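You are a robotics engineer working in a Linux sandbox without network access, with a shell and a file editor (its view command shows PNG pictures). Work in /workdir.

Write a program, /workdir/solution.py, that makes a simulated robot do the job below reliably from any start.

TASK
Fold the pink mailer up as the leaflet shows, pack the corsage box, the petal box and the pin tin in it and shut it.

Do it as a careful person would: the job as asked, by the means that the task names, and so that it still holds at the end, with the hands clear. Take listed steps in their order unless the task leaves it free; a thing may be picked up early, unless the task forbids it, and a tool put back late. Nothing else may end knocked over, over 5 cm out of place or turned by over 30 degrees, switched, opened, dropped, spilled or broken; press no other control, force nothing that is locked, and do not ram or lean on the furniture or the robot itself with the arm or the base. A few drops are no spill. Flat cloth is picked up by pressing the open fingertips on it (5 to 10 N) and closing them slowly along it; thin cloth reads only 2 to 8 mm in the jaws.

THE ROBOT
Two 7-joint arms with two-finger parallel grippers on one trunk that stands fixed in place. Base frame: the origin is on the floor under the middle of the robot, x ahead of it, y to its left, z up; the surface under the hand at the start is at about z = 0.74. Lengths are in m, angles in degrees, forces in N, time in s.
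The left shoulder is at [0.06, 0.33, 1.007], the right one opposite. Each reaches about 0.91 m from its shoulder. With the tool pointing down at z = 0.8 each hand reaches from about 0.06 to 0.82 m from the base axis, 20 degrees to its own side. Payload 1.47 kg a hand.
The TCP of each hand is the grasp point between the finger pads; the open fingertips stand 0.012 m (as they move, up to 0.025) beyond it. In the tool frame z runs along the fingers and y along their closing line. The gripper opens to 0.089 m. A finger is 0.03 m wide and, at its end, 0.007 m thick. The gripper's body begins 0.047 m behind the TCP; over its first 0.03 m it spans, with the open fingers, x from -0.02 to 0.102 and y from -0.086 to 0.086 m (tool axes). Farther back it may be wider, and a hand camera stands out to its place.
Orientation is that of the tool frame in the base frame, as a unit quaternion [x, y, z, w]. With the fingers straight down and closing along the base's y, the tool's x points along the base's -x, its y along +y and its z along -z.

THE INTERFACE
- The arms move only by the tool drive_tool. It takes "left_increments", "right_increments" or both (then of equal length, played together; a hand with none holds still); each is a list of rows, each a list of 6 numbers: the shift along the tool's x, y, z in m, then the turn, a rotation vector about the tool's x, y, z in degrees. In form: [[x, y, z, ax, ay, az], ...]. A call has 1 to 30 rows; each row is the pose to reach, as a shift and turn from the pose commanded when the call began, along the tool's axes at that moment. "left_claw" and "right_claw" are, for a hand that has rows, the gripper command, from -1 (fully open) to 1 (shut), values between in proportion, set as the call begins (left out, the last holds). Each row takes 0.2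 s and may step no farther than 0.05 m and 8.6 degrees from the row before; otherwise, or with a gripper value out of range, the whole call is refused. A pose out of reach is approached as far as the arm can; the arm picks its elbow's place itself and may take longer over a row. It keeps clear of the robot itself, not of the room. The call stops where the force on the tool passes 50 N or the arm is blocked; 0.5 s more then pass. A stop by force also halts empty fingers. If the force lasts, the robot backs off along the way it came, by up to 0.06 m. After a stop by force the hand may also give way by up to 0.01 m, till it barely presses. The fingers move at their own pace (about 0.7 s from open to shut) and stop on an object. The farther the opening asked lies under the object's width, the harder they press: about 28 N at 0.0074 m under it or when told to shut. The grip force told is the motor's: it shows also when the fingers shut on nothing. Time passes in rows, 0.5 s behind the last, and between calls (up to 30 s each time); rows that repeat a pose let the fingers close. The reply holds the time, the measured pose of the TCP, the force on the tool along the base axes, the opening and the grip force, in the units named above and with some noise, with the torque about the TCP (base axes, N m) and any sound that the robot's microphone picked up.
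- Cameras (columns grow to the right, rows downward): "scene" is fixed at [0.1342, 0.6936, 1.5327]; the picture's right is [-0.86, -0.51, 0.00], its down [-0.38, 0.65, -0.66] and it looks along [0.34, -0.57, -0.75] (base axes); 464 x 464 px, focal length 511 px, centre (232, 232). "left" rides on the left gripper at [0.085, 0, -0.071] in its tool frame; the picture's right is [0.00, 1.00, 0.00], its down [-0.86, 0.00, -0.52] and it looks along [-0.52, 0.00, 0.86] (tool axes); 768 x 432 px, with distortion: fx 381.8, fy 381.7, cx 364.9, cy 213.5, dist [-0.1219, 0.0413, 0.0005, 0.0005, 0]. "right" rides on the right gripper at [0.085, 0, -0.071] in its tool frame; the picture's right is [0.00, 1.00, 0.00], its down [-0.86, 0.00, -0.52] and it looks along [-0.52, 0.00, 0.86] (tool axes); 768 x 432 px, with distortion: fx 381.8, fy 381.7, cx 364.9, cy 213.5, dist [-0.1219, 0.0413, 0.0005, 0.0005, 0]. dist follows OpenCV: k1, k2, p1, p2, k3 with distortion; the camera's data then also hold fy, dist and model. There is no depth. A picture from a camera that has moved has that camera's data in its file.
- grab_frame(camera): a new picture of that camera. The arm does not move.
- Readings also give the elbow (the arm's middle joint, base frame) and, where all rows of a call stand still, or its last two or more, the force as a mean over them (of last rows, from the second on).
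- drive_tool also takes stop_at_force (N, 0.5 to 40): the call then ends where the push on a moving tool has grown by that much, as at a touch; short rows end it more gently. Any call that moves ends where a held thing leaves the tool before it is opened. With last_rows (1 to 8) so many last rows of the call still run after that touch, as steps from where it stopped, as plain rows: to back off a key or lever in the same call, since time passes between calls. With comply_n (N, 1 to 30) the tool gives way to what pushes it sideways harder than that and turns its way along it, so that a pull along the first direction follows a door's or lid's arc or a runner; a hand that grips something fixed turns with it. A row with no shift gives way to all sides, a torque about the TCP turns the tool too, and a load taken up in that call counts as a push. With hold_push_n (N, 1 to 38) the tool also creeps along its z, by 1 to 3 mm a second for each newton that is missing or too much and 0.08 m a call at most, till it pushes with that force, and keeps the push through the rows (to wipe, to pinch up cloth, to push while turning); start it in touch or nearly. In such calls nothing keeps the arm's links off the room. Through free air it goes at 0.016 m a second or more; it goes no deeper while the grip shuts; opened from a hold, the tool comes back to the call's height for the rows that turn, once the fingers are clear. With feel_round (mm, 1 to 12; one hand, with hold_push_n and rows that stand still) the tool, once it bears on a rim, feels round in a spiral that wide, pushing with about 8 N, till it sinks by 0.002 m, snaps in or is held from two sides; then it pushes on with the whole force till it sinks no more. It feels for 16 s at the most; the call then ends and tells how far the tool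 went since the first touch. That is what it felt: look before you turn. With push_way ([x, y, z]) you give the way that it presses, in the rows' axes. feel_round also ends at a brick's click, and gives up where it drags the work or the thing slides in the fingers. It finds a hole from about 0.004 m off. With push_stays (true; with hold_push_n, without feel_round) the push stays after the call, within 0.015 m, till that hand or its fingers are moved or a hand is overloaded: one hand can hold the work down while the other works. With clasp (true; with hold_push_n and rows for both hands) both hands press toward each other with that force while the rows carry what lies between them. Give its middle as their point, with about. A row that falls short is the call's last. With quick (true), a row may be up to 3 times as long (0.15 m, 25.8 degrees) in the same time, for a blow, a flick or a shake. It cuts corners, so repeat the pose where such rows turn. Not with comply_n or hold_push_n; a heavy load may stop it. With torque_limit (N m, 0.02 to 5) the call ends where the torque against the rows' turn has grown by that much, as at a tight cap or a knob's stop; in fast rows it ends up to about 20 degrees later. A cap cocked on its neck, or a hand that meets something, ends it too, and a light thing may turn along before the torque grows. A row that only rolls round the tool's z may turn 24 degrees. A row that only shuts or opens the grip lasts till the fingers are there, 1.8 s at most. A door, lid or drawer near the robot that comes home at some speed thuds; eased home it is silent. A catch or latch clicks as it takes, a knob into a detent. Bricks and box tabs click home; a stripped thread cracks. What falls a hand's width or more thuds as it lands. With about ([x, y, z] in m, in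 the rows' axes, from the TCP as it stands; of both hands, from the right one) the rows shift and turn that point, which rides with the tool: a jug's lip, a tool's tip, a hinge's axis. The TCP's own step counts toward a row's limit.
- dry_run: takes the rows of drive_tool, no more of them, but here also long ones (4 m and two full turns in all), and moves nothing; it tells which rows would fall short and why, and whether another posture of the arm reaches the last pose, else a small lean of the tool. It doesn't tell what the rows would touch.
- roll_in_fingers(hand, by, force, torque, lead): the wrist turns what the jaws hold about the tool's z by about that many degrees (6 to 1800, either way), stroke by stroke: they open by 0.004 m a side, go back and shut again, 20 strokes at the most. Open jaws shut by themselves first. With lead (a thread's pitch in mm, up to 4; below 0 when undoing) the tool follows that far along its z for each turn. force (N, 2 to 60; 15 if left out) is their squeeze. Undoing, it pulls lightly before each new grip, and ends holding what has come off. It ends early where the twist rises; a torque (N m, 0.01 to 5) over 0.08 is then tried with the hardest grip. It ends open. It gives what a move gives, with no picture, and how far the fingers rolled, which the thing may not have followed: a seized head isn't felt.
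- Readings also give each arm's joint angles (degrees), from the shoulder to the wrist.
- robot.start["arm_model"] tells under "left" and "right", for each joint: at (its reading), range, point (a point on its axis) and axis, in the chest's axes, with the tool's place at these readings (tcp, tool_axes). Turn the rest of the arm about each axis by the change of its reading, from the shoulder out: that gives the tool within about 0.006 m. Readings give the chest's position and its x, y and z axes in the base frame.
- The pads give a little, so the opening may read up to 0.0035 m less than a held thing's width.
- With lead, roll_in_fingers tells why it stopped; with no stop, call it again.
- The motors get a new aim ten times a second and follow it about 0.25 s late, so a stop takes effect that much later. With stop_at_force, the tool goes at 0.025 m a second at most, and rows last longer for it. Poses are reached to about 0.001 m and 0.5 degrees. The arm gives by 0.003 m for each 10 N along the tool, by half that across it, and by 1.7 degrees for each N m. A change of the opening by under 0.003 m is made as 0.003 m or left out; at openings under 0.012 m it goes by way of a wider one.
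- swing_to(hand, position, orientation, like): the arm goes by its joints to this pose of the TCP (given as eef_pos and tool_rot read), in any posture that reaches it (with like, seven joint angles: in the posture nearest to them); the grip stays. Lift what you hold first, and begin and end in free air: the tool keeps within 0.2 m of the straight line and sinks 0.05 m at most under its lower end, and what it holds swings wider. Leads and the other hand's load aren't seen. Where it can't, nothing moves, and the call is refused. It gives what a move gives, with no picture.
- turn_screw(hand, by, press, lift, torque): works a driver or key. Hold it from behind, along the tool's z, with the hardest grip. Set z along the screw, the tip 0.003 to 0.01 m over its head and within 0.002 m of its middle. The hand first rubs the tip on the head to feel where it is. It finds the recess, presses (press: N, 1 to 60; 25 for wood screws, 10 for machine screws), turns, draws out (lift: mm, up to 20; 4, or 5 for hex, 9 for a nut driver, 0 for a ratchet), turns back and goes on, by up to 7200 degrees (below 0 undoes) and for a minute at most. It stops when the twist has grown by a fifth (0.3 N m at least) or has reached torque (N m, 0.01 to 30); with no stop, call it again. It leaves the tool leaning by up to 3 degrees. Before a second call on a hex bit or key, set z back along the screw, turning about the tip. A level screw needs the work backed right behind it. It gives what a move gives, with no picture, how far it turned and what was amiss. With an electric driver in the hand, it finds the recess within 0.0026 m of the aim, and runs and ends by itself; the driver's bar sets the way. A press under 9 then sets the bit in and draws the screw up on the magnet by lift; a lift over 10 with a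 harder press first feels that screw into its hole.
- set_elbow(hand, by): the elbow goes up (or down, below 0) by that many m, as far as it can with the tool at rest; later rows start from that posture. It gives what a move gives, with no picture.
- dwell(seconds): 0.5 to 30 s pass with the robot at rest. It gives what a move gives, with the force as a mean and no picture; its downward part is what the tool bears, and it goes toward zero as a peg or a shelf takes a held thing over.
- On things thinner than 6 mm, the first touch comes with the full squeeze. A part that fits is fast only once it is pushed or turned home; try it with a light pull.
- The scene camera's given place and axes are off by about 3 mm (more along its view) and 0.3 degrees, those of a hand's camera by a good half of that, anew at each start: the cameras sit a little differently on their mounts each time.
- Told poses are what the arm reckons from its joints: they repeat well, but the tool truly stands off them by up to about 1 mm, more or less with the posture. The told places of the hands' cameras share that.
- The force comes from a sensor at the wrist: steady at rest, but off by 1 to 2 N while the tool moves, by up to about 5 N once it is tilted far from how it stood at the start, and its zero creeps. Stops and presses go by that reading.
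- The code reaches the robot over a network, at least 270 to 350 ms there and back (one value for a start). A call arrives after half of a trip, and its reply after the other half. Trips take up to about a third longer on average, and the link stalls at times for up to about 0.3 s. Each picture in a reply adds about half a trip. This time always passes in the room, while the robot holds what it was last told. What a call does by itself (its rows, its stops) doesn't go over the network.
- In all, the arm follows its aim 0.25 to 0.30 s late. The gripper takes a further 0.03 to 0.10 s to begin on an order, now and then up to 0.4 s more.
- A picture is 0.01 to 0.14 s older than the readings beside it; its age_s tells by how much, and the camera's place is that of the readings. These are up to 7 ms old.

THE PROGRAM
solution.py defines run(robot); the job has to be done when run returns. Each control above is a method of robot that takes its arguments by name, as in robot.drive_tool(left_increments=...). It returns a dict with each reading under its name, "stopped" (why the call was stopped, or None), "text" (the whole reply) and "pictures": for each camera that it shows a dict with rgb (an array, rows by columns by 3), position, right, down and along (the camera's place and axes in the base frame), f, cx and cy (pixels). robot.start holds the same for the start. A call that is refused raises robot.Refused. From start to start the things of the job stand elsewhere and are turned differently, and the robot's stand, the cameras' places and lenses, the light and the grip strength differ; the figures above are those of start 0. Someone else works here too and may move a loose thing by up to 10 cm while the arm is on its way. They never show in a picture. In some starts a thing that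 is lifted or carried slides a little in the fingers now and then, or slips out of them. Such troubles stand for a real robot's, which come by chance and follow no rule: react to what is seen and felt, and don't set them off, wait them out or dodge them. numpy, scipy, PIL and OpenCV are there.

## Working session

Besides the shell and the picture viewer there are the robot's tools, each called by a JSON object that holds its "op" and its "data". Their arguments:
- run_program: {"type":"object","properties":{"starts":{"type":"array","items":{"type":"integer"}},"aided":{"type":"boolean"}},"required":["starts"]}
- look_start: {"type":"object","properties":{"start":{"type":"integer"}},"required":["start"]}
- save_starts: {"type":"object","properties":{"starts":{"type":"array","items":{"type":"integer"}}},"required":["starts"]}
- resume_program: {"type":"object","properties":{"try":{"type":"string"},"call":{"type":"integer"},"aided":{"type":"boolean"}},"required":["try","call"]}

Start 0 reads:
time: 0.0
left_eef_pos: [0.4116, 0.2111, 1.0517]
left_tool_rot: [0.0, 1.0, 0.0, 0.0]
left_force: [0.0, 0.0, 0.0]
left_torque: [0.0, 0.0, 0.0]
left_opening: 0.0888
left_finger_force: 0.0
left_joint angles: [37.7, -21.9, -15.7, 123.8, -6.0, 77.4, -155.7]
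left_elbow: [0.0191, 0.3791, 1.298]
right_eef_pos: [0.5859, -0.2301, 0.9915]
right_tool_rot: [0.0, 1.0, 0.0, 0.0]
right_force: [0.0, 0.0, 0.0]
right_torque: [0.0, 0.0, 0.0]
right_opening: 0.0888
right_finger_force: 0.1
right_joint angles: [-52.0, 41.0, 85.2, 95.8, -41.3, 82.5, -141.8]
right_elbow: [0.222, -0.4518, 1.2248]
chest position: [-0.0, 0.0001, 1.0069]
chest axes: [[1.0, 0.0004, 0.0], [-0.0004, 1.0, 0.0], [0.0, 0.0, 1.0]]
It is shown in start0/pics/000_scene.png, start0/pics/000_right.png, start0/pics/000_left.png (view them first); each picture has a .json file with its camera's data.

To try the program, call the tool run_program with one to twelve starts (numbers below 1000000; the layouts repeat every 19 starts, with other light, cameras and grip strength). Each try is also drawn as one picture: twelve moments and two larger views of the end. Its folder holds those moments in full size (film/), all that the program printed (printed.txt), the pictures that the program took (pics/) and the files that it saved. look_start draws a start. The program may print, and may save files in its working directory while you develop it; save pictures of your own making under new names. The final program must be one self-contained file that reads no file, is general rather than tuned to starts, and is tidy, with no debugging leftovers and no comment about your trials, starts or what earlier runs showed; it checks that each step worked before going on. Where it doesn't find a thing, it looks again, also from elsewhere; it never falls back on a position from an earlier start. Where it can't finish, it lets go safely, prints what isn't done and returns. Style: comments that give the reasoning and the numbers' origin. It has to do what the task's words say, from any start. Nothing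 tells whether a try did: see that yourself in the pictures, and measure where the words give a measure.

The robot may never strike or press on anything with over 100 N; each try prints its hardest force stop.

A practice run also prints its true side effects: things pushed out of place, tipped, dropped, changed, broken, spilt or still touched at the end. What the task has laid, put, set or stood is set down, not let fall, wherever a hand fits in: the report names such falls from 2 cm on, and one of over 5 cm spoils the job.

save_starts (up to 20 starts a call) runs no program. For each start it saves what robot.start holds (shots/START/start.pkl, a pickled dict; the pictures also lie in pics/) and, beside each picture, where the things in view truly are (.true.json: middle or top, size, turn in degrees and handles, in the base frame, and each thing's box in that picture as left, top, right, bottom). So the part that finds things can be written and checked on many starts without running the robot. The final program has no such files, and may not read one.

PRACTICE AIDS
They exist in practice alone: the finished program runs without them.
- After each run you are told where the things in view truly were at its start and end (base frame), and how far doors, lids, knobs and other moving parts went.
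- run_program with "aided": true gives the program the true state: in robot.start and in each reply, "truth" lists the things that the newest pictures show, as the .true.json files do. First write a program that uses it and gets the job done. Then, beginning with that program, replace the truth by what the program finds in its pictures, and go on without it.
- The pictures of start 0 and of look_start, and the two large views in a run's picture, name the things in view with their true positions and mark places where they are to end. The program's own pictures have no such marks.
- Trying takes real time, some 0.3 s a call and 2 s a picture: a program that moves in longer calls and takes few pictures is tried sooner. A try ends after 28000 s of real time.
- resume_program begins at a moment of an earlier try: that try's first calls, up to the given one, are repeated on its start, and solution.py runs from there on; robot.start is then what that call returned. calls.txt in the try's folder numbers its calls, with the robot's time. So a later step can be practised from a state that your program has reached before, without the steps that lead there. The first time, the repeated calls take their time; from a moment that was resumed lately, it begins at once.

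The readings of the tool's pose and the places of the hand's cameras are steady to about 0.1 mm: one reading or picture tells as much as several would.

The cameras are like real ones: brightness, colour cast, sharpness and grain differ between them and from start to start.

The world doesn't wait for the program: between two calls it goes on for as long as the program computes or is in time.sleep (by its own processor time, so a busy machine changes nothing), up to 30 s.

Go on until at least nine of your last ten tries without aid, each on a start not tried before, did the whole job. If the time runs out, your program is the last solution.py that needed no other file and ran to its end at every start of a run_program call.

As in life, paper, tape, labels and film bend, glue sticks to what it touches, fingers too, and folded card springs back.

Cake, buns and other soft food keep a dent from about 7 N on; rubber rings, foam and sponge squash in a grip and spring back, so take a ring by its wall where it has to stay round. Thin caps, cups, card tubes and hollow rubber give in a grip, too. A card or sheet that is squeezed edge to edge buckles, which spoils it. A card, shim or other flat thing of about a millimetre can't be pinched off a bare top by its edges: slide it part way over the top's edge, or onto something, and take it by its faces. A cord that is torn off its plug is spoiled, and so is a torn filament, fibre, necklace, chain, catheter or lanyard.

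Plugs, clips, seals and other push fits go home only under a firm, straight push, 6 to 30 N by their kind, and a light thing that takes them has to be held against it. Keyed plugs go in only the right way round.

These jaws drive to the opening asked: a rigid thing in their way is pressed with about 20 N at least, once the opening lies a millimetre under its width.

```bash
cd /workdir; ls -laR . | head -50; cat start0/pics/*.json; nproc; free -g
```

```text
.:
total 16
drwxr-xr-x  4 agent agent 4096 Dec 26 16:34 .
drwxr-xr-x 22 root  root  4096 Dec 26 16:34 ..
drwxr-xr-x  2 agent agent 4096 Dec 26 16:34 pics
drwxr-xr-x  3 agent agent 4096 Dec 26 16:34 start0

./pics:
total 8
drwxr-xr-x 2 agent agent 4096 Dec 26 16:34 .
drwxr-xr-x 4 agent agent 4096 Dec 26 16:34 ..

./start0:
total 12
drwxr-xr-x 3 agent agent 4096 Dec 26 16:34 .
drwxr-xr-x 4 agent agent 4096 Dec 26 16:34 ..
drwxr-xr-x 2 agent agent 4096 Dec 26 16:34 pics

./start0/pics:
total 1136
drwxr-xr-x 2 agent agent   4096 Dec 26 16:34 .
drwxr-xr-x 3 agent agent   4096 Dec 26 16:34 ..
-rw-r--r-- 1 agent agent    273 Jan  1  1970 000_left.json
-rw-r--r-- 1 agent agent 507604 Jan  1  1970 000_left.png
-rw-r--r-- 1 agent agent    273 Jan  1  1970 000_right.json
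-rw-r--r-- 1 agent agent 332623 Jan  1  1970 000_right.png
-rw-r--r-- 1 agent agent    198 Jan  1  1970 000_scene.json
-rw-r--r-- 1 agent agent 297316 Jan  1  1970 000_scene.png
{"position": [0.3254, 0.2112, 1.1225], "right": [-0.0009, 1.0, 0.0004], "down": [0.8563, 0.0006, 0.5165], "along": [0.5165, 0.0009, -0.8563], "f": 381.8, "cx": 364.9, "cy": 213.5, "fy": 381.7, "dist": [-0.1219, 0.0413, 0.0005, 0.0005, 0], "model": "radial", "age_s": 0.054}{"position": [0.5008, -0.2305, 1.0616], "right": [-0.001, 1.0, 0.0003], "down": [0.8561, 0.0008, 0.5169], "along": [0.5169, 0.0007, -0.8561], "f": 381.8, "cx": 364.9, "cy": 213.5, "fy": 381.7, "dist": [-0.1219, 0.0413, 0.0005, 0.0005, 0], "model": "radial", "age_s": 0.042}{"position": [0.1342, 0.6936, 1.5327], "right": [-0.8603, -0.5098, 0.0], "down": [-0.3832, 0.6467, -0.6596], "along": [0.3362, -0.5674, -0.7516], "f": 511.1, "cx": 232.0, "cy": 232.0, "age_s": 0.09}2
               total        used        free      shared  buff/cache   available
Mem:               3           0           3           0           0           3
Swap:              0           0           0
```

View /workdir/start0/pics/000_scene.png

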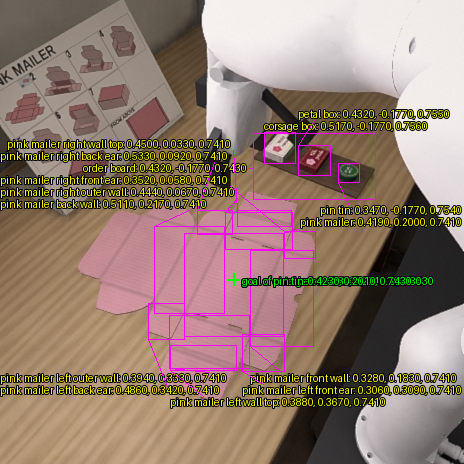

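View /workdir/start0/pics/000_right.png

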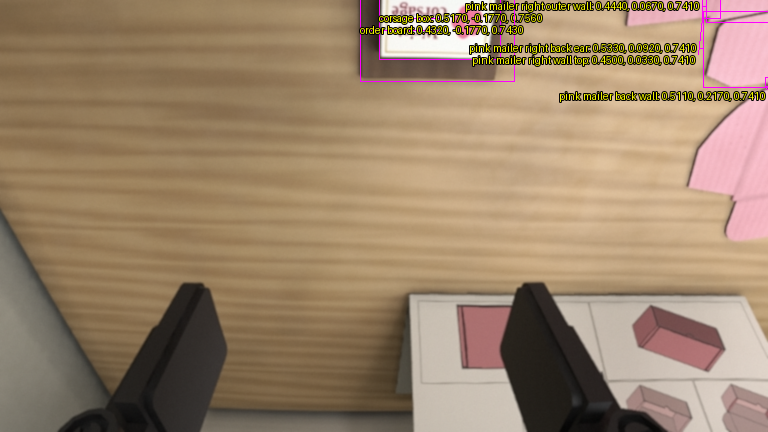

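View /workdir/start0/pics/000_left.png

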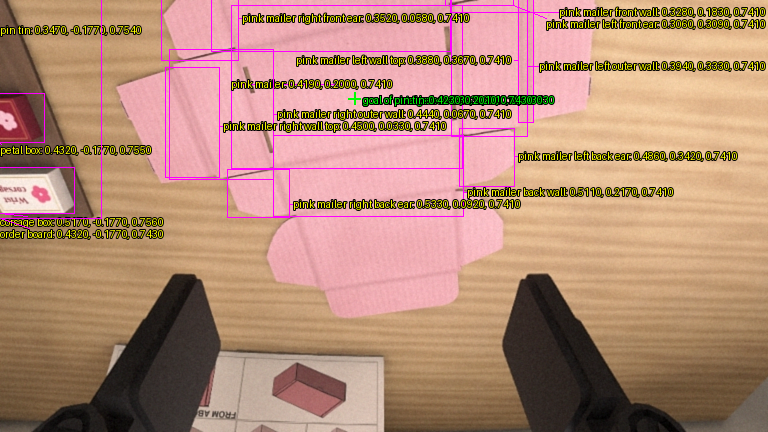

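{"op": "save_starts", "data": {"starts": [0,1,2,3,4,5,6,7,8,9,10,11,12,13,14,15,16,17,18]}}

```text
shots/0: start.pkl, pics/000_scene.true.json, pics/000_right.true.json, pics/000_left.true.json
shots/1: start.pkl, pics/000_scene.true.json, pics/000_right.true.json, pics/000_left.true.json
shots/2: start.pkl, pics/000_scene.true.json, pics/000_right.true.json, pics/000_left.true.json
shots/3: start.pkl, pics/000_scene.true.json, pics/000_right.true.json, pics/000_left.true.json
shots/4: start.pkl, pics/000_scene.true.json, pics/000_right.true.json, pics/000_left.true.json
shots/5: start.pkl, pics/000_scene.true.json, pics/000_right.true.json, pics/000_left.true.json
shots/6: start.pkl, pics/000_scene.true.json, pics/000_right.true.json, pics/000_left.true.json
shots/7: start.pkl, pics/000_scene.true.json, pics/000_right.true.json, pics/000_left.true.json
shots/8: start.pkl, pics/000_scene.true.json, pics/000_right.true.json, pics/000_left.true.json
shots/9: start.pkl, pics/000_scene.true.json, pics/000_right.true.json, pics/000_left.true.json
shots/10: start.pkl, pics/000_scene.true.json, pics/000_right.true.json, pics/000_left.true.json
shots/11: start.pkl, pics/000_scene.true.json, pics/000_right.true.json, pics/000_left.true.json
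shots/12: start.pkl, pics/000_scene.true.json, pics/000_right.true.json, pics/000_left.true.json
shots/13: start.pkl, pics/000_scene.true.json, pics/000_right.true.json, pics/000_left.true.json
shots/14: start.pkl, pics/000_scene.true.json, pics/000_right.true.json, pics/000_left.true.json
shots/15: start.pkl, pics/000_scene.true.json, pics/000_right.true.json, pics/000_left.true.json
shots/16: start.pkl, pics/000_scene.true.json, pics/000_right.true.json, pics/000_left.true.json
shots/17: start.pkl, pics/000_scene.true.json, pics/000_right.true.json, pics/000_left.true.json
shots/18: start.pkl, pics/000_scene.true.json, pics/000_right.true.json, pics/000_left.true.json
```

```bash
cd /workdir; ls -la shots/0 shots/0/pics; cat shots/0/pics/000_scene.true.json; echo; python3 -c "
import pickle
d=pickle.load(open('shots/0/start.pkl','rb'))
for k,v in d.items():
    if k=='pictures':
        for c,p in v.items(): print(c,{a:(b if a!='rgb' else b.shape) for a,b in p.items()})
    else: print(k,v)
"; python3 --version; pip list 2>/dev/null
```

```text
shots/0:
total 2592
drwxr-xr-x  3 agent agent    4096 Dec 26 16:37 .
drwxr-xr-x 21 agent agent    4096 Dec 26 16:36 ..
drwxr-xr-x  2 agent agent    4096 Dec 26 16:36 pics
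-rw-r--r--  1 agent agent 2641393 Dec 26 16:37 start.pkl

shots/0/pics:
total 1136
drwxr-xr-x 2 agent agent   4096 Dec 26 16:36 .
drwxr-xr-x 3 agent agent   4096 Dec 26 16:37 ..
-rw-r--r-- 1 agent agent    273 Jan  1  1970 000_left.json
-rw-r--r-- 1 agent agent 505879 Jan  1  1970 000_left.png
-rw-r--r-- 1 agent agent   3280 Jan  1  1970 000_left.true.json
-rw-r--r-- 1 agent agent    273 Jan  1  1970 000_right.json
-rw-r--r-- 1 agent agent 340357 Jan  1  1970 000_right.png
-rw-r--r-- 1 agent agent   3027 Jan  1  1970 000_right.true.json
-rw-r--r-- 1 agent agent    198 Jan  1  1970 000_scene.json
-rw-r--r-- 1 agent agent 276065 Jan  1  1970 000_scene.png
-rw-r--r-- 1 agent agent   3296 Jan  1  1970 000_scene.true.json
{"time_s": 0.0, "things": [{"name": "pink mailer", "centre": [0.419, 0.2, 0.741], "size": [0.206, 0.123, 0.003], "yaw": -79.0, "tilt": 0, "foot_top_z": [0.74, 0.743], "box": [184, 233, 283, 336]}, {"name": "corsage box", "centre": [0.517, -0.177, 0.756], "size": [0.08, 0.05, 0.02], "yaw": -90.0, "tilt": 0, "foot_top_z": [0.746, 0.766], "box": [264, 132, 295, 163]}, {"name": "pink mailer inside", "top": [0.423, 0.201, 0.743], "size": [0.162, 0.096], "yaw": -79.0}, {"name": "petal box", "centre": [0.432, -0.177, 0.755], "size": [0.075, 0.045, 0.018], "yaw": -90.0, "tilt": 0, "foot_top_z": [0.746, 0.764], "box": [298, 145, 330, 175]}, {"name": "pin tin", "centre": [0.347, -0.177, 0.754], "size": [0.046, 0.045, 0.017], "yaw": -90.0, "tilt": 0, "foot_top_z": [0.746, 0.763], "box": [338, 163, 359, 182]}, {"name": "order board", "centre": [0.432, -0.177, 0.743], "size": [0.11, 0.26, 0.006], "yaw": -90.0, "tilt": 0, "foot_top_z": [0.74, 0.746], "box": [253, 133, 375, 199]}, {"name": "pink mailer front wall", "centre": [0.328, 0.183, 0.741], "moves": "turns", "axis":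 [-0.18, 0.98, 0.0], "pivot": [0.359, 0.189, 0.741], "now": 0.0, "shut_open": [90.0, 0.0], "box": [250, 250, 313, 346]}, {"name": "pink mailer back wall", "centre": [0.511, 0.217, 0.741], "moves": "turns", "axis": [0.18, -0.98, 0.0], "pivot": [0.48, 0.211, 0.741], "now": -0.0, "shut_open": [90.0, 0.0], "box": [154, 226, 224, 313]}, {"name": "pink mailer left outer wall", "centre": [0.394, 0.333, 0.741], "moves": "turns", "axis": [0.98, 0.18, 0.0], "pivot": [0.4, 0.302, 0.741], "now": 0.0, "shut_open": [90.0, 0.0], "box": [169, 315, 249, 368]}, {"name": "pink mailer left front ear", "centre": [0.306, 0.309, 0.741], "handles": [[0.305, 0.331, 0.741]], "moves": "turns", "axis": [0.98, 0.18, 0.0], "pivot": [0.309, 0.281, 0.741], "now": -0.0, "shut_open": [90.0, 0.0], "box": [242, 334, 284, 371]}, {"name": "pink mailer right outer wall", "centre": [0.444, 0.067, 0.741], "moves": "turns", "axis": [-0.98, -0.18, 0.0], "pivot": [0.438, 0.098, 0.741], "now": 0.0, "shut_open": [90.0, 0.0], "box": [225, 212, 292, 249]}, {"name": "pink mailer left back ear", "centre": [0.486, 0.342, 0.741], "handles": [[0.478, 0.363, 0.741]], "moves": "turns", "axis": [0.98, 0.18, 0.0], "pivot": [0.493, 0.315, 0.741], "now": 0.0, "shut_open": [90.0, 0.0], "box": [148, 303, 184, 339]}, {"name": "pink mailer left wall top", "centre": [0.388, 0.367, 0.741], "moves": "turns", "axis": [0.98, 0.18, 0.0], "pivot": [0.389, 0.364, 0.741], "now": 0.0, "shut_open": [90.0, 0.0], "box": [170, 345, 236, 370]}, {"name": "pink mailer right front ear", "centre": [0.352, 0.058, 0.741], "handles": [[0.36, 0.037, 0.741]], "moves": "turns", "axis": [-0.98, -0.18, 0.0], "pivot": [0.345, 0.085, 0.741], "now": -0.0, "shut_open": [90.0, 0.0], "box": [284, 231, 315, 258]}, {"name": "pink mailer right back ear", "centre": [0.533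, 0.092, 0.741], "handles": [[0.533, 0.069, 0.741]], "moves": "turns", "axis": [-0.98, -0.18, 0.0], "pivot": [0.529, 0.119, 0.741], "now": 0.0, "shut_open": [90.0, 0.0], "box": [197, 210, 232, 234]}, {"name": "pink mailer right wall top", "centre": [0.45, 0.033, 0.741], "moves": "turns", "axis": [-0.98, -0.18, 0.0], "pivot": [0.449, 0.037, 0.741], "now": 0.0, "shut_open": [90.0, 0.0], "box": [237, 210, 291, 226]}]}
stopped None
text time: 0.0
left_eef_pos: [0.4116, 0.2111, 1.0517]
left_tool_rot: [0.0, 1.0, 0.0, 0.0]
left_force: [0.0, 0.0, 0.0]
left_torque: [0.0, 0.0, 0.0]
left_opening: 0.0888
left_finger_force: 0.0
left_joint angles: [37.7, -21.9, -15.7, 123.8, -6.0, 77.4, -155.7]
left_elbow: [0.0191, 0.3791, 1.298]
right_eef_pos: [0.5859, -0.2301, 0.9915]
right_tool_rot: [0.0, 1.0, 0.0, 0.0]
right_force: [0.0, 0.0, 0.0]
right_torque: [0.0, 0.0, 0.0]
right_opening: 0.0888
right_finger_force: 0.1
right_joint angles: [-52.0, 41.0, 85.2, 95.8, -41.3, 82.5, -141.8]
right_elbow: [0.222, -0.4518, 1.2248]
chest position: [-0.0, 0.0001, 1.0069]
chest axes: [[1.0, 0.0004, 0.0], [-0.0004, 1.0, 0.0], [0.0, 0.0, 1.0]]
time 0.0
left_eef_pos [0.4116, 0.2111, 1.0517]
left_tool_rot [0.0, 1.0, 0.0, 0.0]
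left_force [0.0, 0.0, 0.0]
left_torque [0.0, 0.0, 0.0]
left_opening 0.0888
left_finger_force 0.0
left_joint angles [37.7, -21.9, -15.7, 123.8, -6.0, 77.4, -155.7]
left_elbow [0.0191, 0.3791, 1.298]
right_eef_pos [0.5859, -0.2301, 0.9915]
right_tool_rot [0.0, 1.0, 0.0, 0.0]
right_force [0.0, 0.0, 0.0]
right_torque [0.0, 0.0, 0.0]
right_opening 0.0888
right_finger_force 0.1
right_joint angles [-52.0, 41.0, 85.2, 95.8, -41.3, 82.5, -141.8]
right_elbow [0.222, -0.4518, 1.2248]
chest position [-0.0, 0.0001, 1.0069]
chest axes [[1.0, 0.0004, 0.0], [-0.0004, 1.0, 0.0], [0.0, 0.0, 1.0]]
scene {'position': array([0.1342, 0.6936, 1.5327]), 'right': array([-0.8603, -0.5098,  0.    ]), 'down': array([-0.3832,  0.6467, -0.6596]), 'along': array([ 0.3362, -0.5674, -0.7516]), 'f': 511.1, 'cx': 232.0, 'cy': 232.0, 'age_s': 0.09, 'rgb': (464, 464, 3)}
right {'position': array([ 0.5008, -0.2305,  1.0616]), 'right': array([-1.e-03,  1.e+00,  3.e-04]), 'down': array([8.561e-01, 8.000e-04, 5.169e-01]), 'along': array([ 5.169e-01,  7.000e-04, -8.561e-01]), 'f': 381.8, 'cx': 364.9, 'cy': 213.5, 'fy': 381.7, 'dist': array([-0.1219,  0.0413,  0.0005,  0.0005,  0.    ]), 'model': 'radial', 'age_s': 0.042, 'rgb': (432, 768, 3)}
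left {'position': array([0.3254, 0.2112, 1.1225]), 'right': array([-9.e-04,  1.e+00,  4.e-04]), 'down': array([8.563e-01, 6.000e-04, 5.165e-01]), 'along': array([ 0.5165,  0.0009, -0.8563]), 'f': 381.8, 'cx': 364.9, 'cy': 213.5, 'fy': 381.7, 'dist': array([-0.1219,  0.0413,  0.0005,  0.0005,  0.    ]), 'model': 'radial', 'age_s': 0.054, 'rgb': (432, 768, 3)}
arm_model {'left': {'at': [37.69, -21.89, -15.75, 123.78, -5.96, 77.45, -155.67], 'range': [[-175.0, 175.0], [-116.0, 118.0], [-175.0, 175.0], [-3.0, 181.0], [-175.0, 175.0], [-95.0, 178.0], [-175.0, 175.0]], 'point': [[0.06, 0.33, 0.0], [0.06, 0.33, 0.0], [-0.0265, 0.3968, 0.2719], [0.0194, 0.3794, 0.2907], [0.3426, 0.2421, 0.2914], [0.3426, 0.2421, 0.2914], [0.4118, 0.2108, 0.1944]], 'axis': [[0.0, 0.0, -1.0], [0.6113, 0.7914, 0.0], [0.2951, -0.2279, -0.9279], [0.3891, 0.9156, -0.1012], [-0.8894, 0.402, 0.2176], [0.4119, 0.9112, 0.0002], [0.0002, -0.0003, 1.0]], 'slides': [False, False, False, False, False, False, False], 'tcp': [0.4118, 0.2109, 0.0446], 'tool_axes': [[-1.0, 0.0, 0.0002], [0.0, 1.0, 0.0003], [-0.0002, 0.0003, -1.0]]}, 'right': {'at': [-51.97, 41.02, 85.17, 95.78, -41.27, 82.46, -141.81], 'range': [[-175.0, 175.0], [-116.0, 118.0], [-175.0, 175.0], [-3.0, 181.0], [-175.0, 175.0], [-95.0, 178.0], [-175.0, 175.0]], 'point': [[0.06, -0.33, 0.0], [0.06, -0.33, 0.0], [0.1785, -0.4815, 0.2211], [0.2217, -0.4519, 0.2182], [0.5262, -0.2774, 0.2311], [0.5262, -0.2774, 0.2311], [0.5859, -0.2303, 0.1341]], 'axis': [[0.0, 0.0, 1.0], [0.7877, 0.6161, 0.0], [0.4043, -0.5169, 0.7545], [-0.3969, 0.6441, 0.6539], [0.7791, 0.613, -0.131], [-0.6184, 0.7859, 0.0001], [0.0001, 0.0002, -1.0]], 'slides': [False, False, False, False, False, False, False], 'tcp': [0.5859, -0.2303, -0.0157], 'tool_axes': [[-1.0, 0.0, -0.0001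], [0.0, 1.0, 0.0002], [0.0001, 0.0002, -1.0]]}}
Python 3.13.15
```

```bash
cd /workdir; python3 -c "
import json,pickle
for s in range(19):
    T={}
    for c in ['scene','left','right']:
        for t in json.load(open(f'shots/{s}/pics/000_{c}.true.json'))['things']: T[t['name']]=t
    d=pickle.load(open(f'shots/{s}/start.pkl','rb'))
    print('==',s,d['left_eef_pos'],d['right_eef_pos'],d['pictures']['scene']['position'], d['pictures']['scene']['f'],d['pictures']['left']['f'])
    for n,t in T.items():
        if 'size' in t: print('   ',n,t.get('centre',t.get('top')),t['size'],t['yaw'])
    print('    others',[n for n,t in T.items() if 'size' not in t and 'pink' not in n])
"
python3 -c "
from PIL import Image
W=Image.new('RGB',(464*4,464*3))
for s in range(12):
    W.paste(Image.open(f'/workdir/shots/{s}/pics/000_scene.png'),(464*(s%4),464*(s//4)))
W.save('/tmp/m.png')
"; python3 -c "import scipy,cv2,numpy;print(scipy.__version__,cv2.__version__,numpy.__version__)"; python3 -c "import mujoco"; python3 -c "import matplotlib"
```

```text
== 0 [0.4116, 0.2111, 1.0517] [0.5859, -0.2301, 0.9915] [0.1342 0.6936 1.5327] 511.1 381.8
    pink mailer [0.419, 0.2, 0.741] [0.206, 0.123, 0.003] -79.0
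    corsage box [0.517, -0.177, 0.756] [0.08, 0.05, 0.02] -90.0
    pink mailer inside [0.423, 0.201, 0.743] [0.162, 0.096] -79.0
    petal box [0.432, -0.177, 0.755] [0.075, 0.045, 0.018] -90.0
    pin tin [0.347, -0.177, 0.754] [0.046, 0.045, 0.017] -90.0
    order board [0.432, -0.177, 0.743] [0.11, 0.26, 0.006] -90.0
    others []
== 1 [0.4181, 0.199, 1.0112] [0.4613, -0.2581, 1.0051] [-0.066   1.0042  1.5434] 637.4 381.8
    pink mailer [0.343, 0.181, 0.741] [0.206, 0.123, 0.003] -123.0
    corsage box [0.448, -0.217, 0.756] [0.08, 0.05, 0.02] 93.0
    pink mailer inside [0.346, 0.179, 0.743] [0.162, 0.096] -123.0
    petal box [0.533, -0.214, 0.755] [0.075, 0.045, 0.018] 93.0
    pin tin [0.618, -0.21, 0.754] [0.046, 0.045, 0.017] 93.0
    order board [0.533, -0.214, 0.743] [0.11, 0.26, 0.006] 93.0
    others []
== 2 [0.442, 0.1363, 1.0287] [0.429, -0.2376, 1.0834] [ 0.1052 -0.3449  1.6309] 435.5 381.8
    pink mailer [0.372, 0.109, 0.741] [0.206, 0.123, 0.003] -110.0
    corsage box [0.432, -0.273, 0.756] [0.08, 0.05, 0.02] 82.0
    pink mailer inside [0.375, 0.108, 0.743] [0.162, 0.096] -110.0
    petal box [0.516, -0.285, 0.755] [0.075, 0.045, 0.018] 82.0
    pin tin [0.6, -0.296, 0.754] [0.046, 0.045, 0.017] 82.0
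    others []
== 3 [0.4623, 0.0242, 1.0441] [0.362, -0.2886, 1.0837] [0.3328 0.6113 1.514 ] 454.4 381.8
    pink mailer [0.479, 0.035, 0.741] [0.206, 0.123, 0.003] -137.0
    corsage box [0.331, -0.241, 0.756] [0.08, 0.05, 0.02] 68.0
    pink mailer inside [0.481, 0.032, 0.743] [0.162, 0.096] -137.0
    petal box [0.41, -0.272, 0.755] [0.075, 0.045, 0.018] 68.0
    pin tin [0.489, -0.303, 0.754] [0.046, 0.045, 0.017] 68.0
    order board [0.41, -0.272, 0.743] [0.11, 0.26, 0.006] 68.0
    others []
== 4 [0.4901, 0.2119, 0.9864] [0.4498, -0.1071, 0.9973] [-0.0248  1.0255  2.1898] 637.4 381.8
    pink mailer [0.585, 0.284, 0.741] [0.206, 0.123, 0.003] -40.0
    corsage box [0.614, -0.275, 0.756] [0.08, 0.05, 0.02] -147.0
    pink mailer inside [0.588, 0.287, 0.743] [0.162, 0.096] -40.0
    petal box [0.567, -0.204, 0.755] [0.075, 0.045, 0.018] -147.0
    pin tin [0.52, -0.133, 0.754] [0.046, 0.045, 0.017] -147.0
    order board [0.567, -0.204, 0.743] [0.11, 0.26, 0.006] -147.0
    others []
== 5 [0.4314, 0.1682, 1.0393] [0.4276, -0.1769, 1.0325] [0.2858 0.6186 1.5595] 443.3 381.8
    pink mailer [0.473, 0.147, 0.741] [0.206, 0.123, 0.003] -62.0
    corsage box [0.603, -0.161, 0.756] [0.08, 0.05, 0.02] -25.0
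    pink mailer inside [0.477, 0.149, 0.743] [0.162, 0.096] -62.0
    petal box [0.567, -0.239, 0.755] [0.075, 0.045, 0.018] -25.0
    pin tin [0.532, -0.316, 0.754] [0.046, 0.045, 0.017] -25.0
    order board [0.567, -0.239, 0.743] [0.11, 0.26, 0.006] -25.0
    others []
== 6 [0.3907, 0.2488, 1.0834] [0.4444, -0.1301, 1.0203] [0.3747 0.8622 1.4308] 445.6 381.8
    pink mailer [0.49, 0.278, 0.741] [0.206, 0.123, 0.003] -69.0
    corsage box [0.573, -0.177, 0.756] [0.08, 0.05, 0.02] -133.0
    pink mailer inside [0.494, 0.28, 0.743] [0.162, 0.096] -69.0
    petal box [0.511, -0.119, 0.755] [0.075, 0.045, 0.018] -133.0
    pin tin [0.449, -0.061, 0.754] [0.046, 0.045, 0.017] -133.0
    order board [0.511, -0.119, 0.743] [0.11, 0.26, 0.006] -133.0
    others []
== 7 [0.4331, 0.1644, 1.0589] [0.4351, -0.1573, 1.0254] [0.2727 0.9646 1.4509] 372.3 381.8
    pink mailer [0.369, 0.181, 0.741] [0.206, 0.123, 0.003] -90.0
    corsage box [0.267, -0.149, 0.756] [0.08, 0.05, 0.02] 84.0
    pink mailer inside [0.373, 0.181, 0.743] [0.162, 0.096] -90.0
    petal box [0.351, -0.158, 0.755] [0.075, 0.045, 0.018] 84.0
    pin tin [0.436, -0.167, 0.754] [0.046, 0.045, 0.017] 84.0
    order board [0.351, -0.158, 0.743] [0.11, 0.26, 0.006] 84.0
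    others []
== 8 [0.4142, 0.3032, 1.032] [0.4593, -0.0587, 1.0216] [0.077  0.9899 1.6795] 637.4 381.8
    pink mailer [0.438, 0.255, 0.741] [0.206, 0.123, 0.003] -103.0
    corsage box [0.511, 0.004, 0.756] [0.08, 0.05, 0.02] 34.0
    pink mailer inside [0.442, 0.254, 0.743] [0.162, 0.096] -103.0
    petal box [0.559, -0.066, 0.755] [0.075, 0.045, 0.018] 34.0
    pin tin [0.607, -0.136, 0.754] [0.046, 0.045, 0.017] 34.0
    order board [0.559, -0.066, 0.743] [0.11, 0.26, 0.006] 34.0
    others []
== 9 [0.412, 0.2105, 1.0817] [0.4303, -0.1712, 1.0168] [-0.015   0.8734  2.2769] 637.4 381.8
    pink mailer [0.525, 0.245, 0.741] [0.206, 0.123, 0.003] -57.0
    corsage box [0.56, -0.264, 0.756] [0.08, 0.05, 0.02] -139.0
    pink mailer inside [0.528, 0.247, 0.743] [0.162, 0.096] -57.0
    petal box [0.504, -0.2, 0.755] [0.075, 0.045, 0.018] -139.0
    pin tin [0.449, -0.136, 0.754] [0.046, 0.045, 0.017] -139.0
    order board [0.504, -0.2, 0.743] [0.11, 0.26, 0.006] -139.0
    others []
== 10 [0.4141, 0.2074, 1.0605] [0.4443, -0.1307, 1.03] [0.3402 0.8894 1.3636] 407.4 381.8
    pink mailer [0.427, 0.19, 0.741] [0.206, 0.123, 0.003] -58.0
    corsage box [0.413, -0.169, 0.756] [0.08, 0.05, 0.02] 106.0
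    pink mailer inside [0.43, 0.192, 0.743] [0.162, 0.096] -58.0
    petal box [0.495, -0.146, 0.755] [0.075, 0.045, 0.018] 106.0
    pin tin [0.576, -0.123, 0.754] [0.046, 0.045, 0.017] 106.0
    order board [0.495, -0.146, 0.743] [0.11, 0.26, 0.006] 106.0
    others []
== 11 [0.3876, 0.0552, 1.0597] [0.3831, -0.2597, 1.0829] [0.2648 1.207  2.0247] 637.4 381.8
    pink mailer [0.45, 0.105, 0.741] [0.206, 0.123, 0.003] -59.0
    corsage box [0.333, -0.3, 0.756] [0.08, 0.05, 0.02] 88.0
    pink mailer inside [0.454, 0.107, 0.743] [0.162, 0.096] -59.0
    petal box [0.418, -0.304, 0.755] [0.075, 0.045, 0.018] 88.0
    pin tin [0.502, -0.307, 0.754] [0.046, 0.045, 0.017] 88.0
    order board [0.418, -0.304, 0.743] [0.11, 0.26, 0.006] 88.0
    others []
== 12 [0.4549, 0.0859, 1.0052] [0.375, -0.2695, 1.0691] [0.1399 0.6833 1.4782] 464.4 381.8
    pink mailer [0.388, 0.128, 0.741] [0.206, 0.123, 0.003] -61.0
    corsage box [0.395, -0.389, 0.756] [0.08, 0.05, 0.02] -170.0
    pink mailer inside [0.391, 0.13, 0.743] [0.162, 0.096] -61.0
    petal box [0.38, -0.306, 0.755] [0.075, 0.045, 0.018] -170.0
    pin tin [0.365, -0.222, 0.754] [0.046, 0.045, 0.017] -170.0
    order board [0.38, -0.306, 0.743] [0.11, 0.26, 0.006] -170.0
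    others []
== 13 [0.3844, 0.2565, 1.0593] [0.435, -0.1585, 0.999] [0.0423 0.8074 1.3604] 515.6 381.8
    pink mailer [0.403, 0.238, 0.741] [0.206, 0.123, 0.003] -34.0
    corsage box [0.507, -0.215, 0.756] [0.08, 0.05, 0.02] -137.0
    pink mailer inside [0.405, 0.241, 0.743] [0.162, 0.096] -34.0
    petal box [0.448, -0.153, 0.755] [0.075, 0.045, 0.018] -137.0
    pin tin [0.39, -0.091, 0.754] [0.046, 0.045, 0.017] -137.0
    order board [0.448, -0.153, 0.743] [0.11, 0.26, 0.006] -137.0
    others []
== 14 [0.5651, 0.2553, 0.9926] [0.4488, -0.1125, 1.0363] [-0.1743  1.1472  2.0757] 637.4 381.8
    pink mailer [0.524, 0.228, 0.741] [0.206, 0.123, 0.003] -78.0
    corsage box [0.531, -0.099, 0.756] [0.08, 0.05, 0.02] -46.0
    pink mailer inside [0.528, 0.229, 0.743] [0.162, 0.096] -78.0
    petal box [0.47, -0.159, 0.755] [0.075, 0.045, 0.018] -46.0
    pin tin [0.409, -0.218, 0.754] [0.046, 0.045, 0.017] -46.0
    order board [0.47, -0.159, 0.743] [0.11, 0.26, 0.006] -46.0
    others []
== 15 [0.3862, 0.2552, 1.0823] [0.4459, -0.1247, 1.0038] [0.1031 0.6948 1.4558] 519.2 381.8
    pink mailer [0.444, 0.236, 0.741] [0.206, 0.123, 0.003] -97.0
    corsage box [0.436, -0.087, 0.756] [0.08, 0.05, 0.02] 35.0
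    pink mailer inside [0.448, 0.236, 0.743] [0.162, 0.096] -97.0
    petal box [0.486, -0.156, 0.755] [0.075, 0.045, 0.018] 35.0
    pin tin [0.535, -0.226, 0.754] [0.046, 0.045, 0.017] 35.0
    order board [0.486, -0.156, 0.743] [0.11, 0.26, 0.006] 35.0
    others []
== 16 [0.4313, 0.1678, 1.0012] [0.3875, -0.2528, 1.0499] [-0.1409  1.2052  1.8079] 637.4 381.8
    pink mailer [0.447, 0.142, 0.741] [0.206, 0.123, 0.003] -112.0
    corsage box [0.571, -0.187, 0.756] [0.08, 0.05, 0.02] -1.0
    pink mailer inside [0.45, 0.141, 0.743] [0.162, 0.096] -112.0
    petal box [0.569, -0.272, 0.755] [0.075, 0.045, 0.018] -1.0
    pin tin [0.567, -0.357, 0.754] [0.046, 0.045, 0.017] -1.0
    others []
== 17 [0.4632, 0.0033, 1.0407] [0.4368, -0.4545, 1.02] [0.4538 0.5788 1.4599] 368.2 381.8
    pink mailer [0.394, -0.008, 0.741] [0.206, 0.123, 0.003] -124.0
    corsage box [0.385, -0.398, 0.756] [0.08, 0.05, 0.02] 121.0
    pink mailer inside [0.398, -0.01, 0.743] [0.162, 0.096] -124.0
    petal box [0.458, -0.355, 0.755] [0.075, 0.045, 0.018] 121.0
    pin tin [0.531, -0.311, 0.754] [0.046, 0.045, 0.017] 121.0
    order board [0.458, -0.355, 0.743] [0.11, 0.26, 0.006] 121.0
    others []
== 18 [0.4397, 0.1435, 1.0034] [0.4045, -0.2247, 1.0662] [0.0725 0.7274 1.3634] 430.0 381.8
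    pink mailer [0.408, 0.145, 0.741] [0.206, 0.123, 0.003] -70.0
    corsage box [0.47, -0.239, 0.756] [0.08, 0.05, 0.02] -132.0
    pink mailer inside [0.412, 0.147, 0.743] [0.162, 0.096] -70.0
    petal box [0.407, -0.183, 0.755] [0.075, 0.045, 0.018] -132.0
    pin tin [0.343, -0.127, 0.754] [0.046, 0.045, 0.017] -132.0
    others []
1.16.1 4.12.0 2.3.5Traceback (most recent call last):
  File "<string>", line 1, in <module>
    import matplotlib
ModuleNotFoundError: No module named 'matplotlib'
```

View /tmp/m.png

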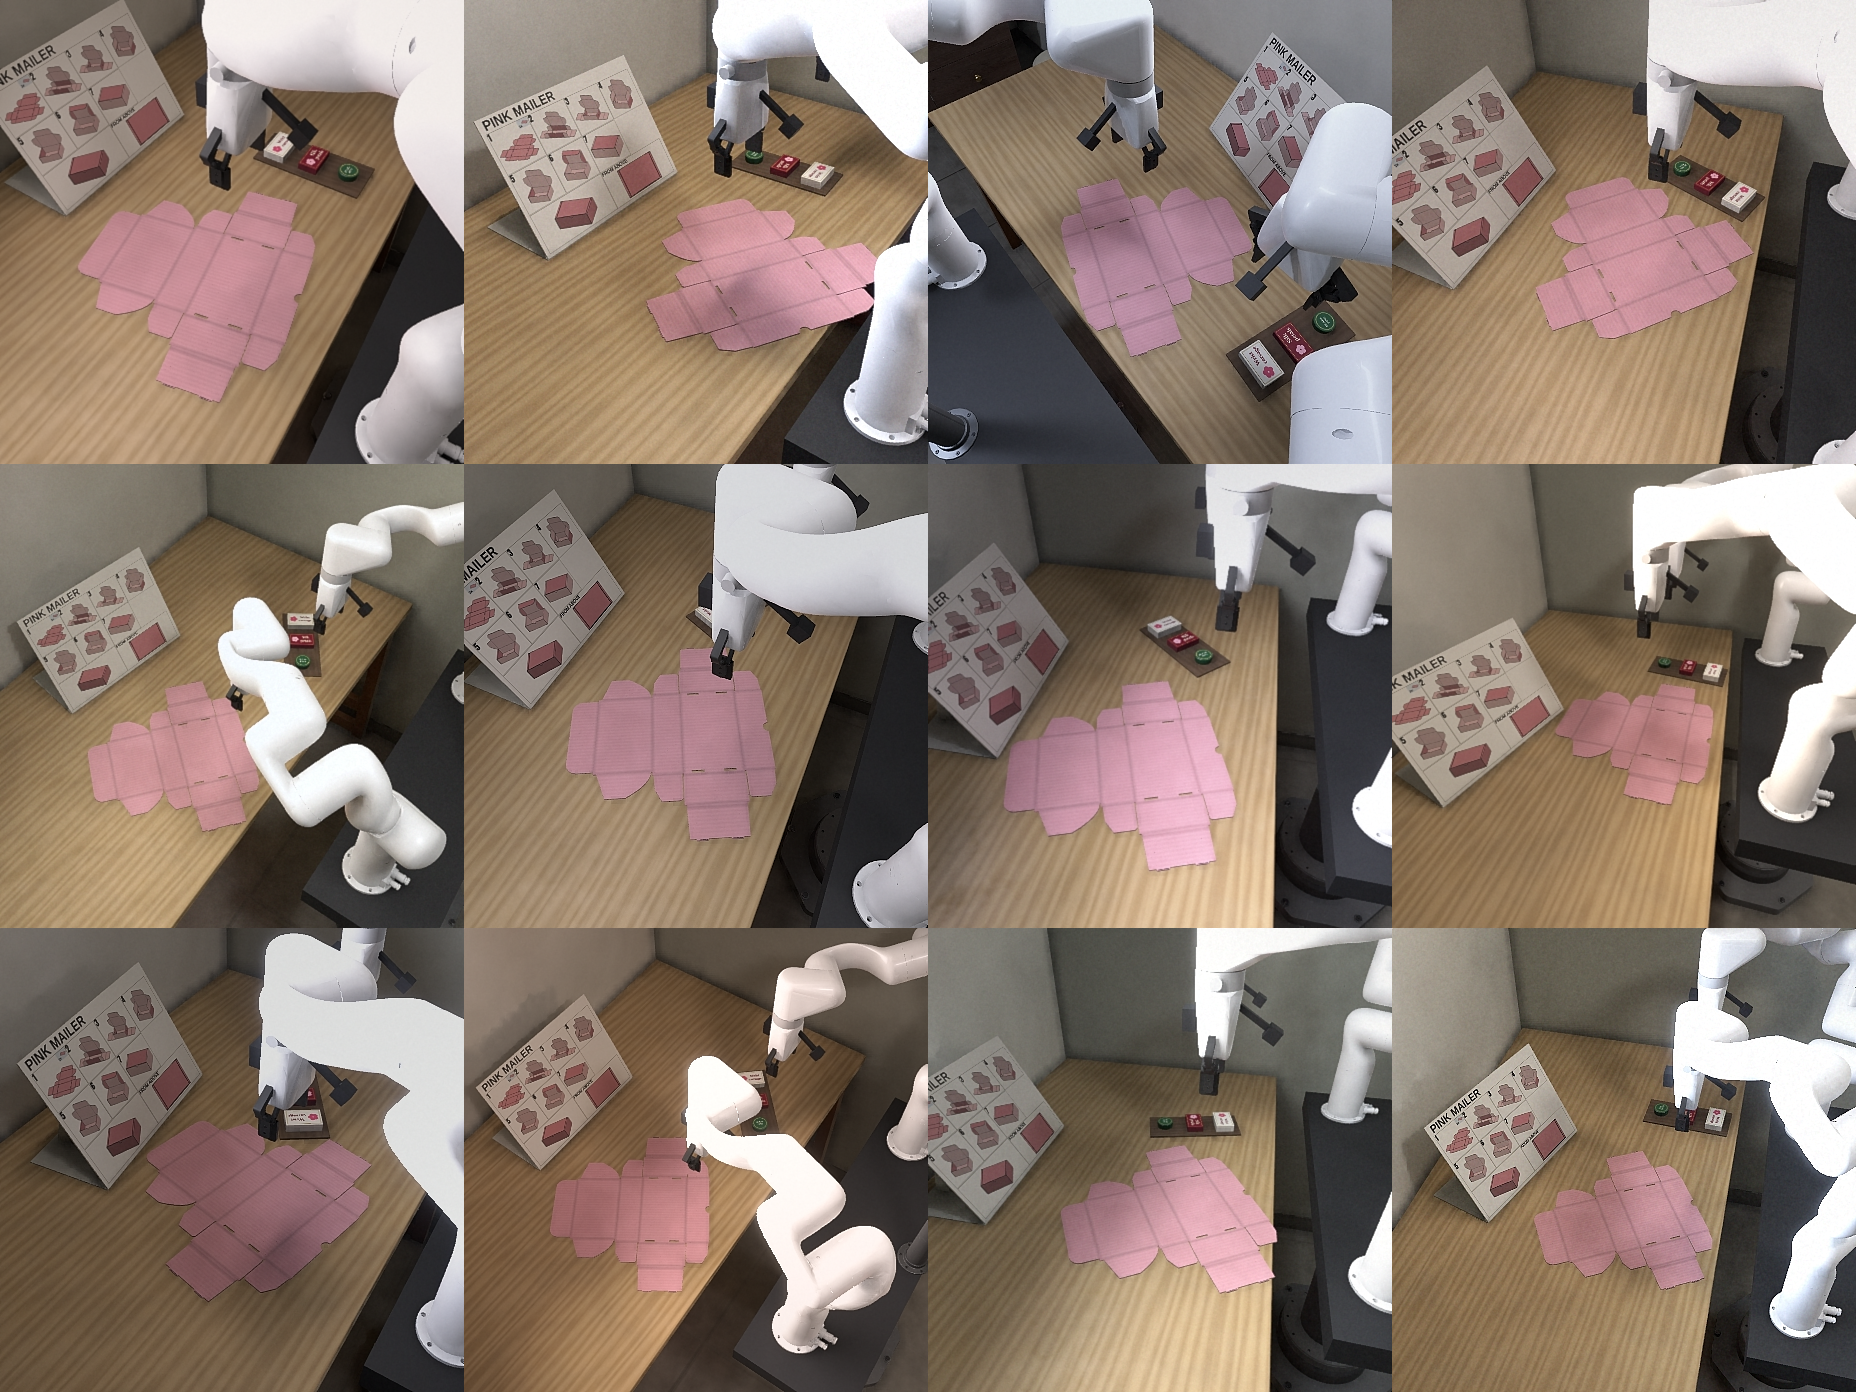

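```bash
cd /workdir; python3 -c "
from PIL import Image
W=Image.new('RGB',(464*4,464*2))
for s in range(12,19):
    W.paste(Image.open(f'/workdir/shots/{s}/pics/000_scene.png'),(464*((s-12)%4),464*((s-12)//4)))
W.save('/tmp/m.png')
"; python3 -c "import mujoco; print(mujoco.__version__)"; python3 -c "
import json
for s in range(19):
    T={}
    for c in ['scene','left','right']:
        for t in json.load(open(f'shots/{s}/pics/000_{c}.true.json'))['things']: T[t['name']]=t
    print(s,[n.replace('pink mailer ','') for n in T])
"
```

```text
3.10.0
0 ['pink mailer', 'corsage box', 'inside', 'petal box', 'pin tin', 'order board', 'front wall', 'back wall', 'left outer wall', 'left front ear', 'right outer wall', 'left back ear', 'left wall top', 'right front ear', 'right back ear', 'right wall top']
1 ['pink mailer', 'corsage box', 'inside', 'petal box', 'pin tin', 'order board', 'back wall', 'left back ear', 'left outer wall', 'left wall top', 'lid', 'left lid wing', 'front wall', 'left inner wall', 'left front ear', 'right back ear']
2 ['pink mailer', 'corsage box', 'inside', 'petal box', 'pin tin', 'back wall', 'left back ear', 'left outer wall', 'left wall top', 'lid', 'left lid wing', 'front wall', 'left inner wall', 'left front ear', 'right back ear', 'right outer wall']
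3 ['pink mailer', 'corsage box', 'inside', 'petal box', 'pin tin', 'front wall', 'back wall', 'right outer wall', 'right front ear', 'right back ear', 'right wall top', 'left outer wall', 'order board', 'left front ear', 'left back ear', 'right inner wall']
4 ['pink mailer', 'corsage box', 'inside', 'petal box', 'pin tin', 'front wall', 'left front ear', 'right front ear', 'left outer wall', 'order board', 'left wall top', 'right outer wall', 'back wall', 'left inner wall', 'right wall top', 'left back ear']
5 ['pink mailer', 'corsage box', 'inside', 'petal box', 'pin tin', 'front wall', 'left outer wall', 'left front ear', 'back wall', 'left wall top', 'order board', 'left back ear', 'right front ear', 'left inner wall', 'right outer wall', 'right inner wall']
6 ['pink mailer', 'corsage box', 'inside', 'petal box', 'pin tin', 'order board', 'front wall', 'left front ear', 'right front ear', 'right inner wall', 'left outer wall', 'right outer wall', 'right wall top', 'left wall top', 'back wall', 'left inner wall']
7 ['pink mailer', 'corsage box', 'inside', 'petal box', 'pin tin', 'order board', 'back wall', 'right inner wall', 'right wall top', 'right back ear', 'lid', 'right outer wall', 'left back ear', 'front wall', 'right lid wing', 'left outer wall']
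8 ['pink mailer', 'corsage box', 'inside', 'petal box', 'pin tin', 'order board', 'front wall', 'left outer wall', 'left front ear', 'right inner wall', 'left wall top', 'back wall', 'right wall top', 'left back ear', 'right back ear', 'left inner wall']
9 ['pink mailer', 'corsage box', 'inside', 'petal box', 'pin tin', 'order board', 'front wall', 'left front ear', 'left outer wall', 'right front ear', 'left wall top', 'right outer wall', 'left inner wall', 'back wall', 'left back ear', 'right wall top']
10 ['pink mailer', 'corsage box', 'inside', 'petal box', 'pin tin', 'order board', 'right front ear', 'front wall', 'back wall', 'right inner wall', 'left outer wall', 'right wall top', 'left front ear', 'left back ear', 'left wall top', 'right outer wall']
11 ['pink mailer', 'corsage box', 'inside', 'petal box', 'pin tin', 'front wall', 'right front ear', 'order board', 'left front ear', 'right outer wall', 'left outer wall', 'back wall', 'right wall top', 'left wall top', 'right back ear', 'right inner wall']
12 ['pink mailer', 'corsage box', 'inside', 'petal box', 'pin tin', 'right outer wall', 'right back ear', 'back wall', 'right wall top', 'right inner wall', 'right front ear', 'front wall', 'right lid wing', 'lid', 'order board', 'left back ear']
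13 ['pink mailer', 'corsage box', 'inside', 'petal box', 'pin tin', 'order board', 'back wall', 'front wall', 'left outer wall', 'left back ear', 'left front ear', 'left wall top', 'right outer wall', 'right front ear', 'right back ear', 'left inner wall']
14 ['pink mailer', 'corsage box', 'inside', 'petal box', 'pin tin', 'back wall', 'left back ear', 'left outer wall', 'lid', 'front wall', 'right back ear', 'order board', 'left wall top', 'right outer wall', 'left lid wing', 'left front ear']
15 ['pink mailer', 'corsage box', 'inside', 'petal box', 'pin tin', 'order board', 'right inner wall', 'right wall top', 'front wall', 'right outer wall', 'right back ear', 'left front ear', 'left outer wall', 'right front ear', 'back wall', 'left wall top']
16 ['pink mailer', 'corsage box', 'inside', 'petal box', 'pin tin', 'front wall', 'back wall', 'left outer wall', 'left front ear', 'left wall top', 'right outer wall', 'left back ear', 'right front ear', 'right back ear', 'left inner wall', 'right wall top']
17 ['pink mailer', 'corsage box', 'inside', 'petal box', 'pin tin', 'order board', 'back wall', 'left back ear', 'left outer wall', 'left wall top', 'lid', 'left lid wing', 'front wall', 'left front ear', 'left inner wall', 'right back ear']
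18 ['pink mailer', 'corsage box', 'inside', 'petal box', 'pin tin', 'back wall', 'front wall', 'right outer wall', 'right back ear', 'left outer wall', 'left back ear', 'lid', 'right wall top', 'right front ear', 'left wall top', 'left front ear']
```

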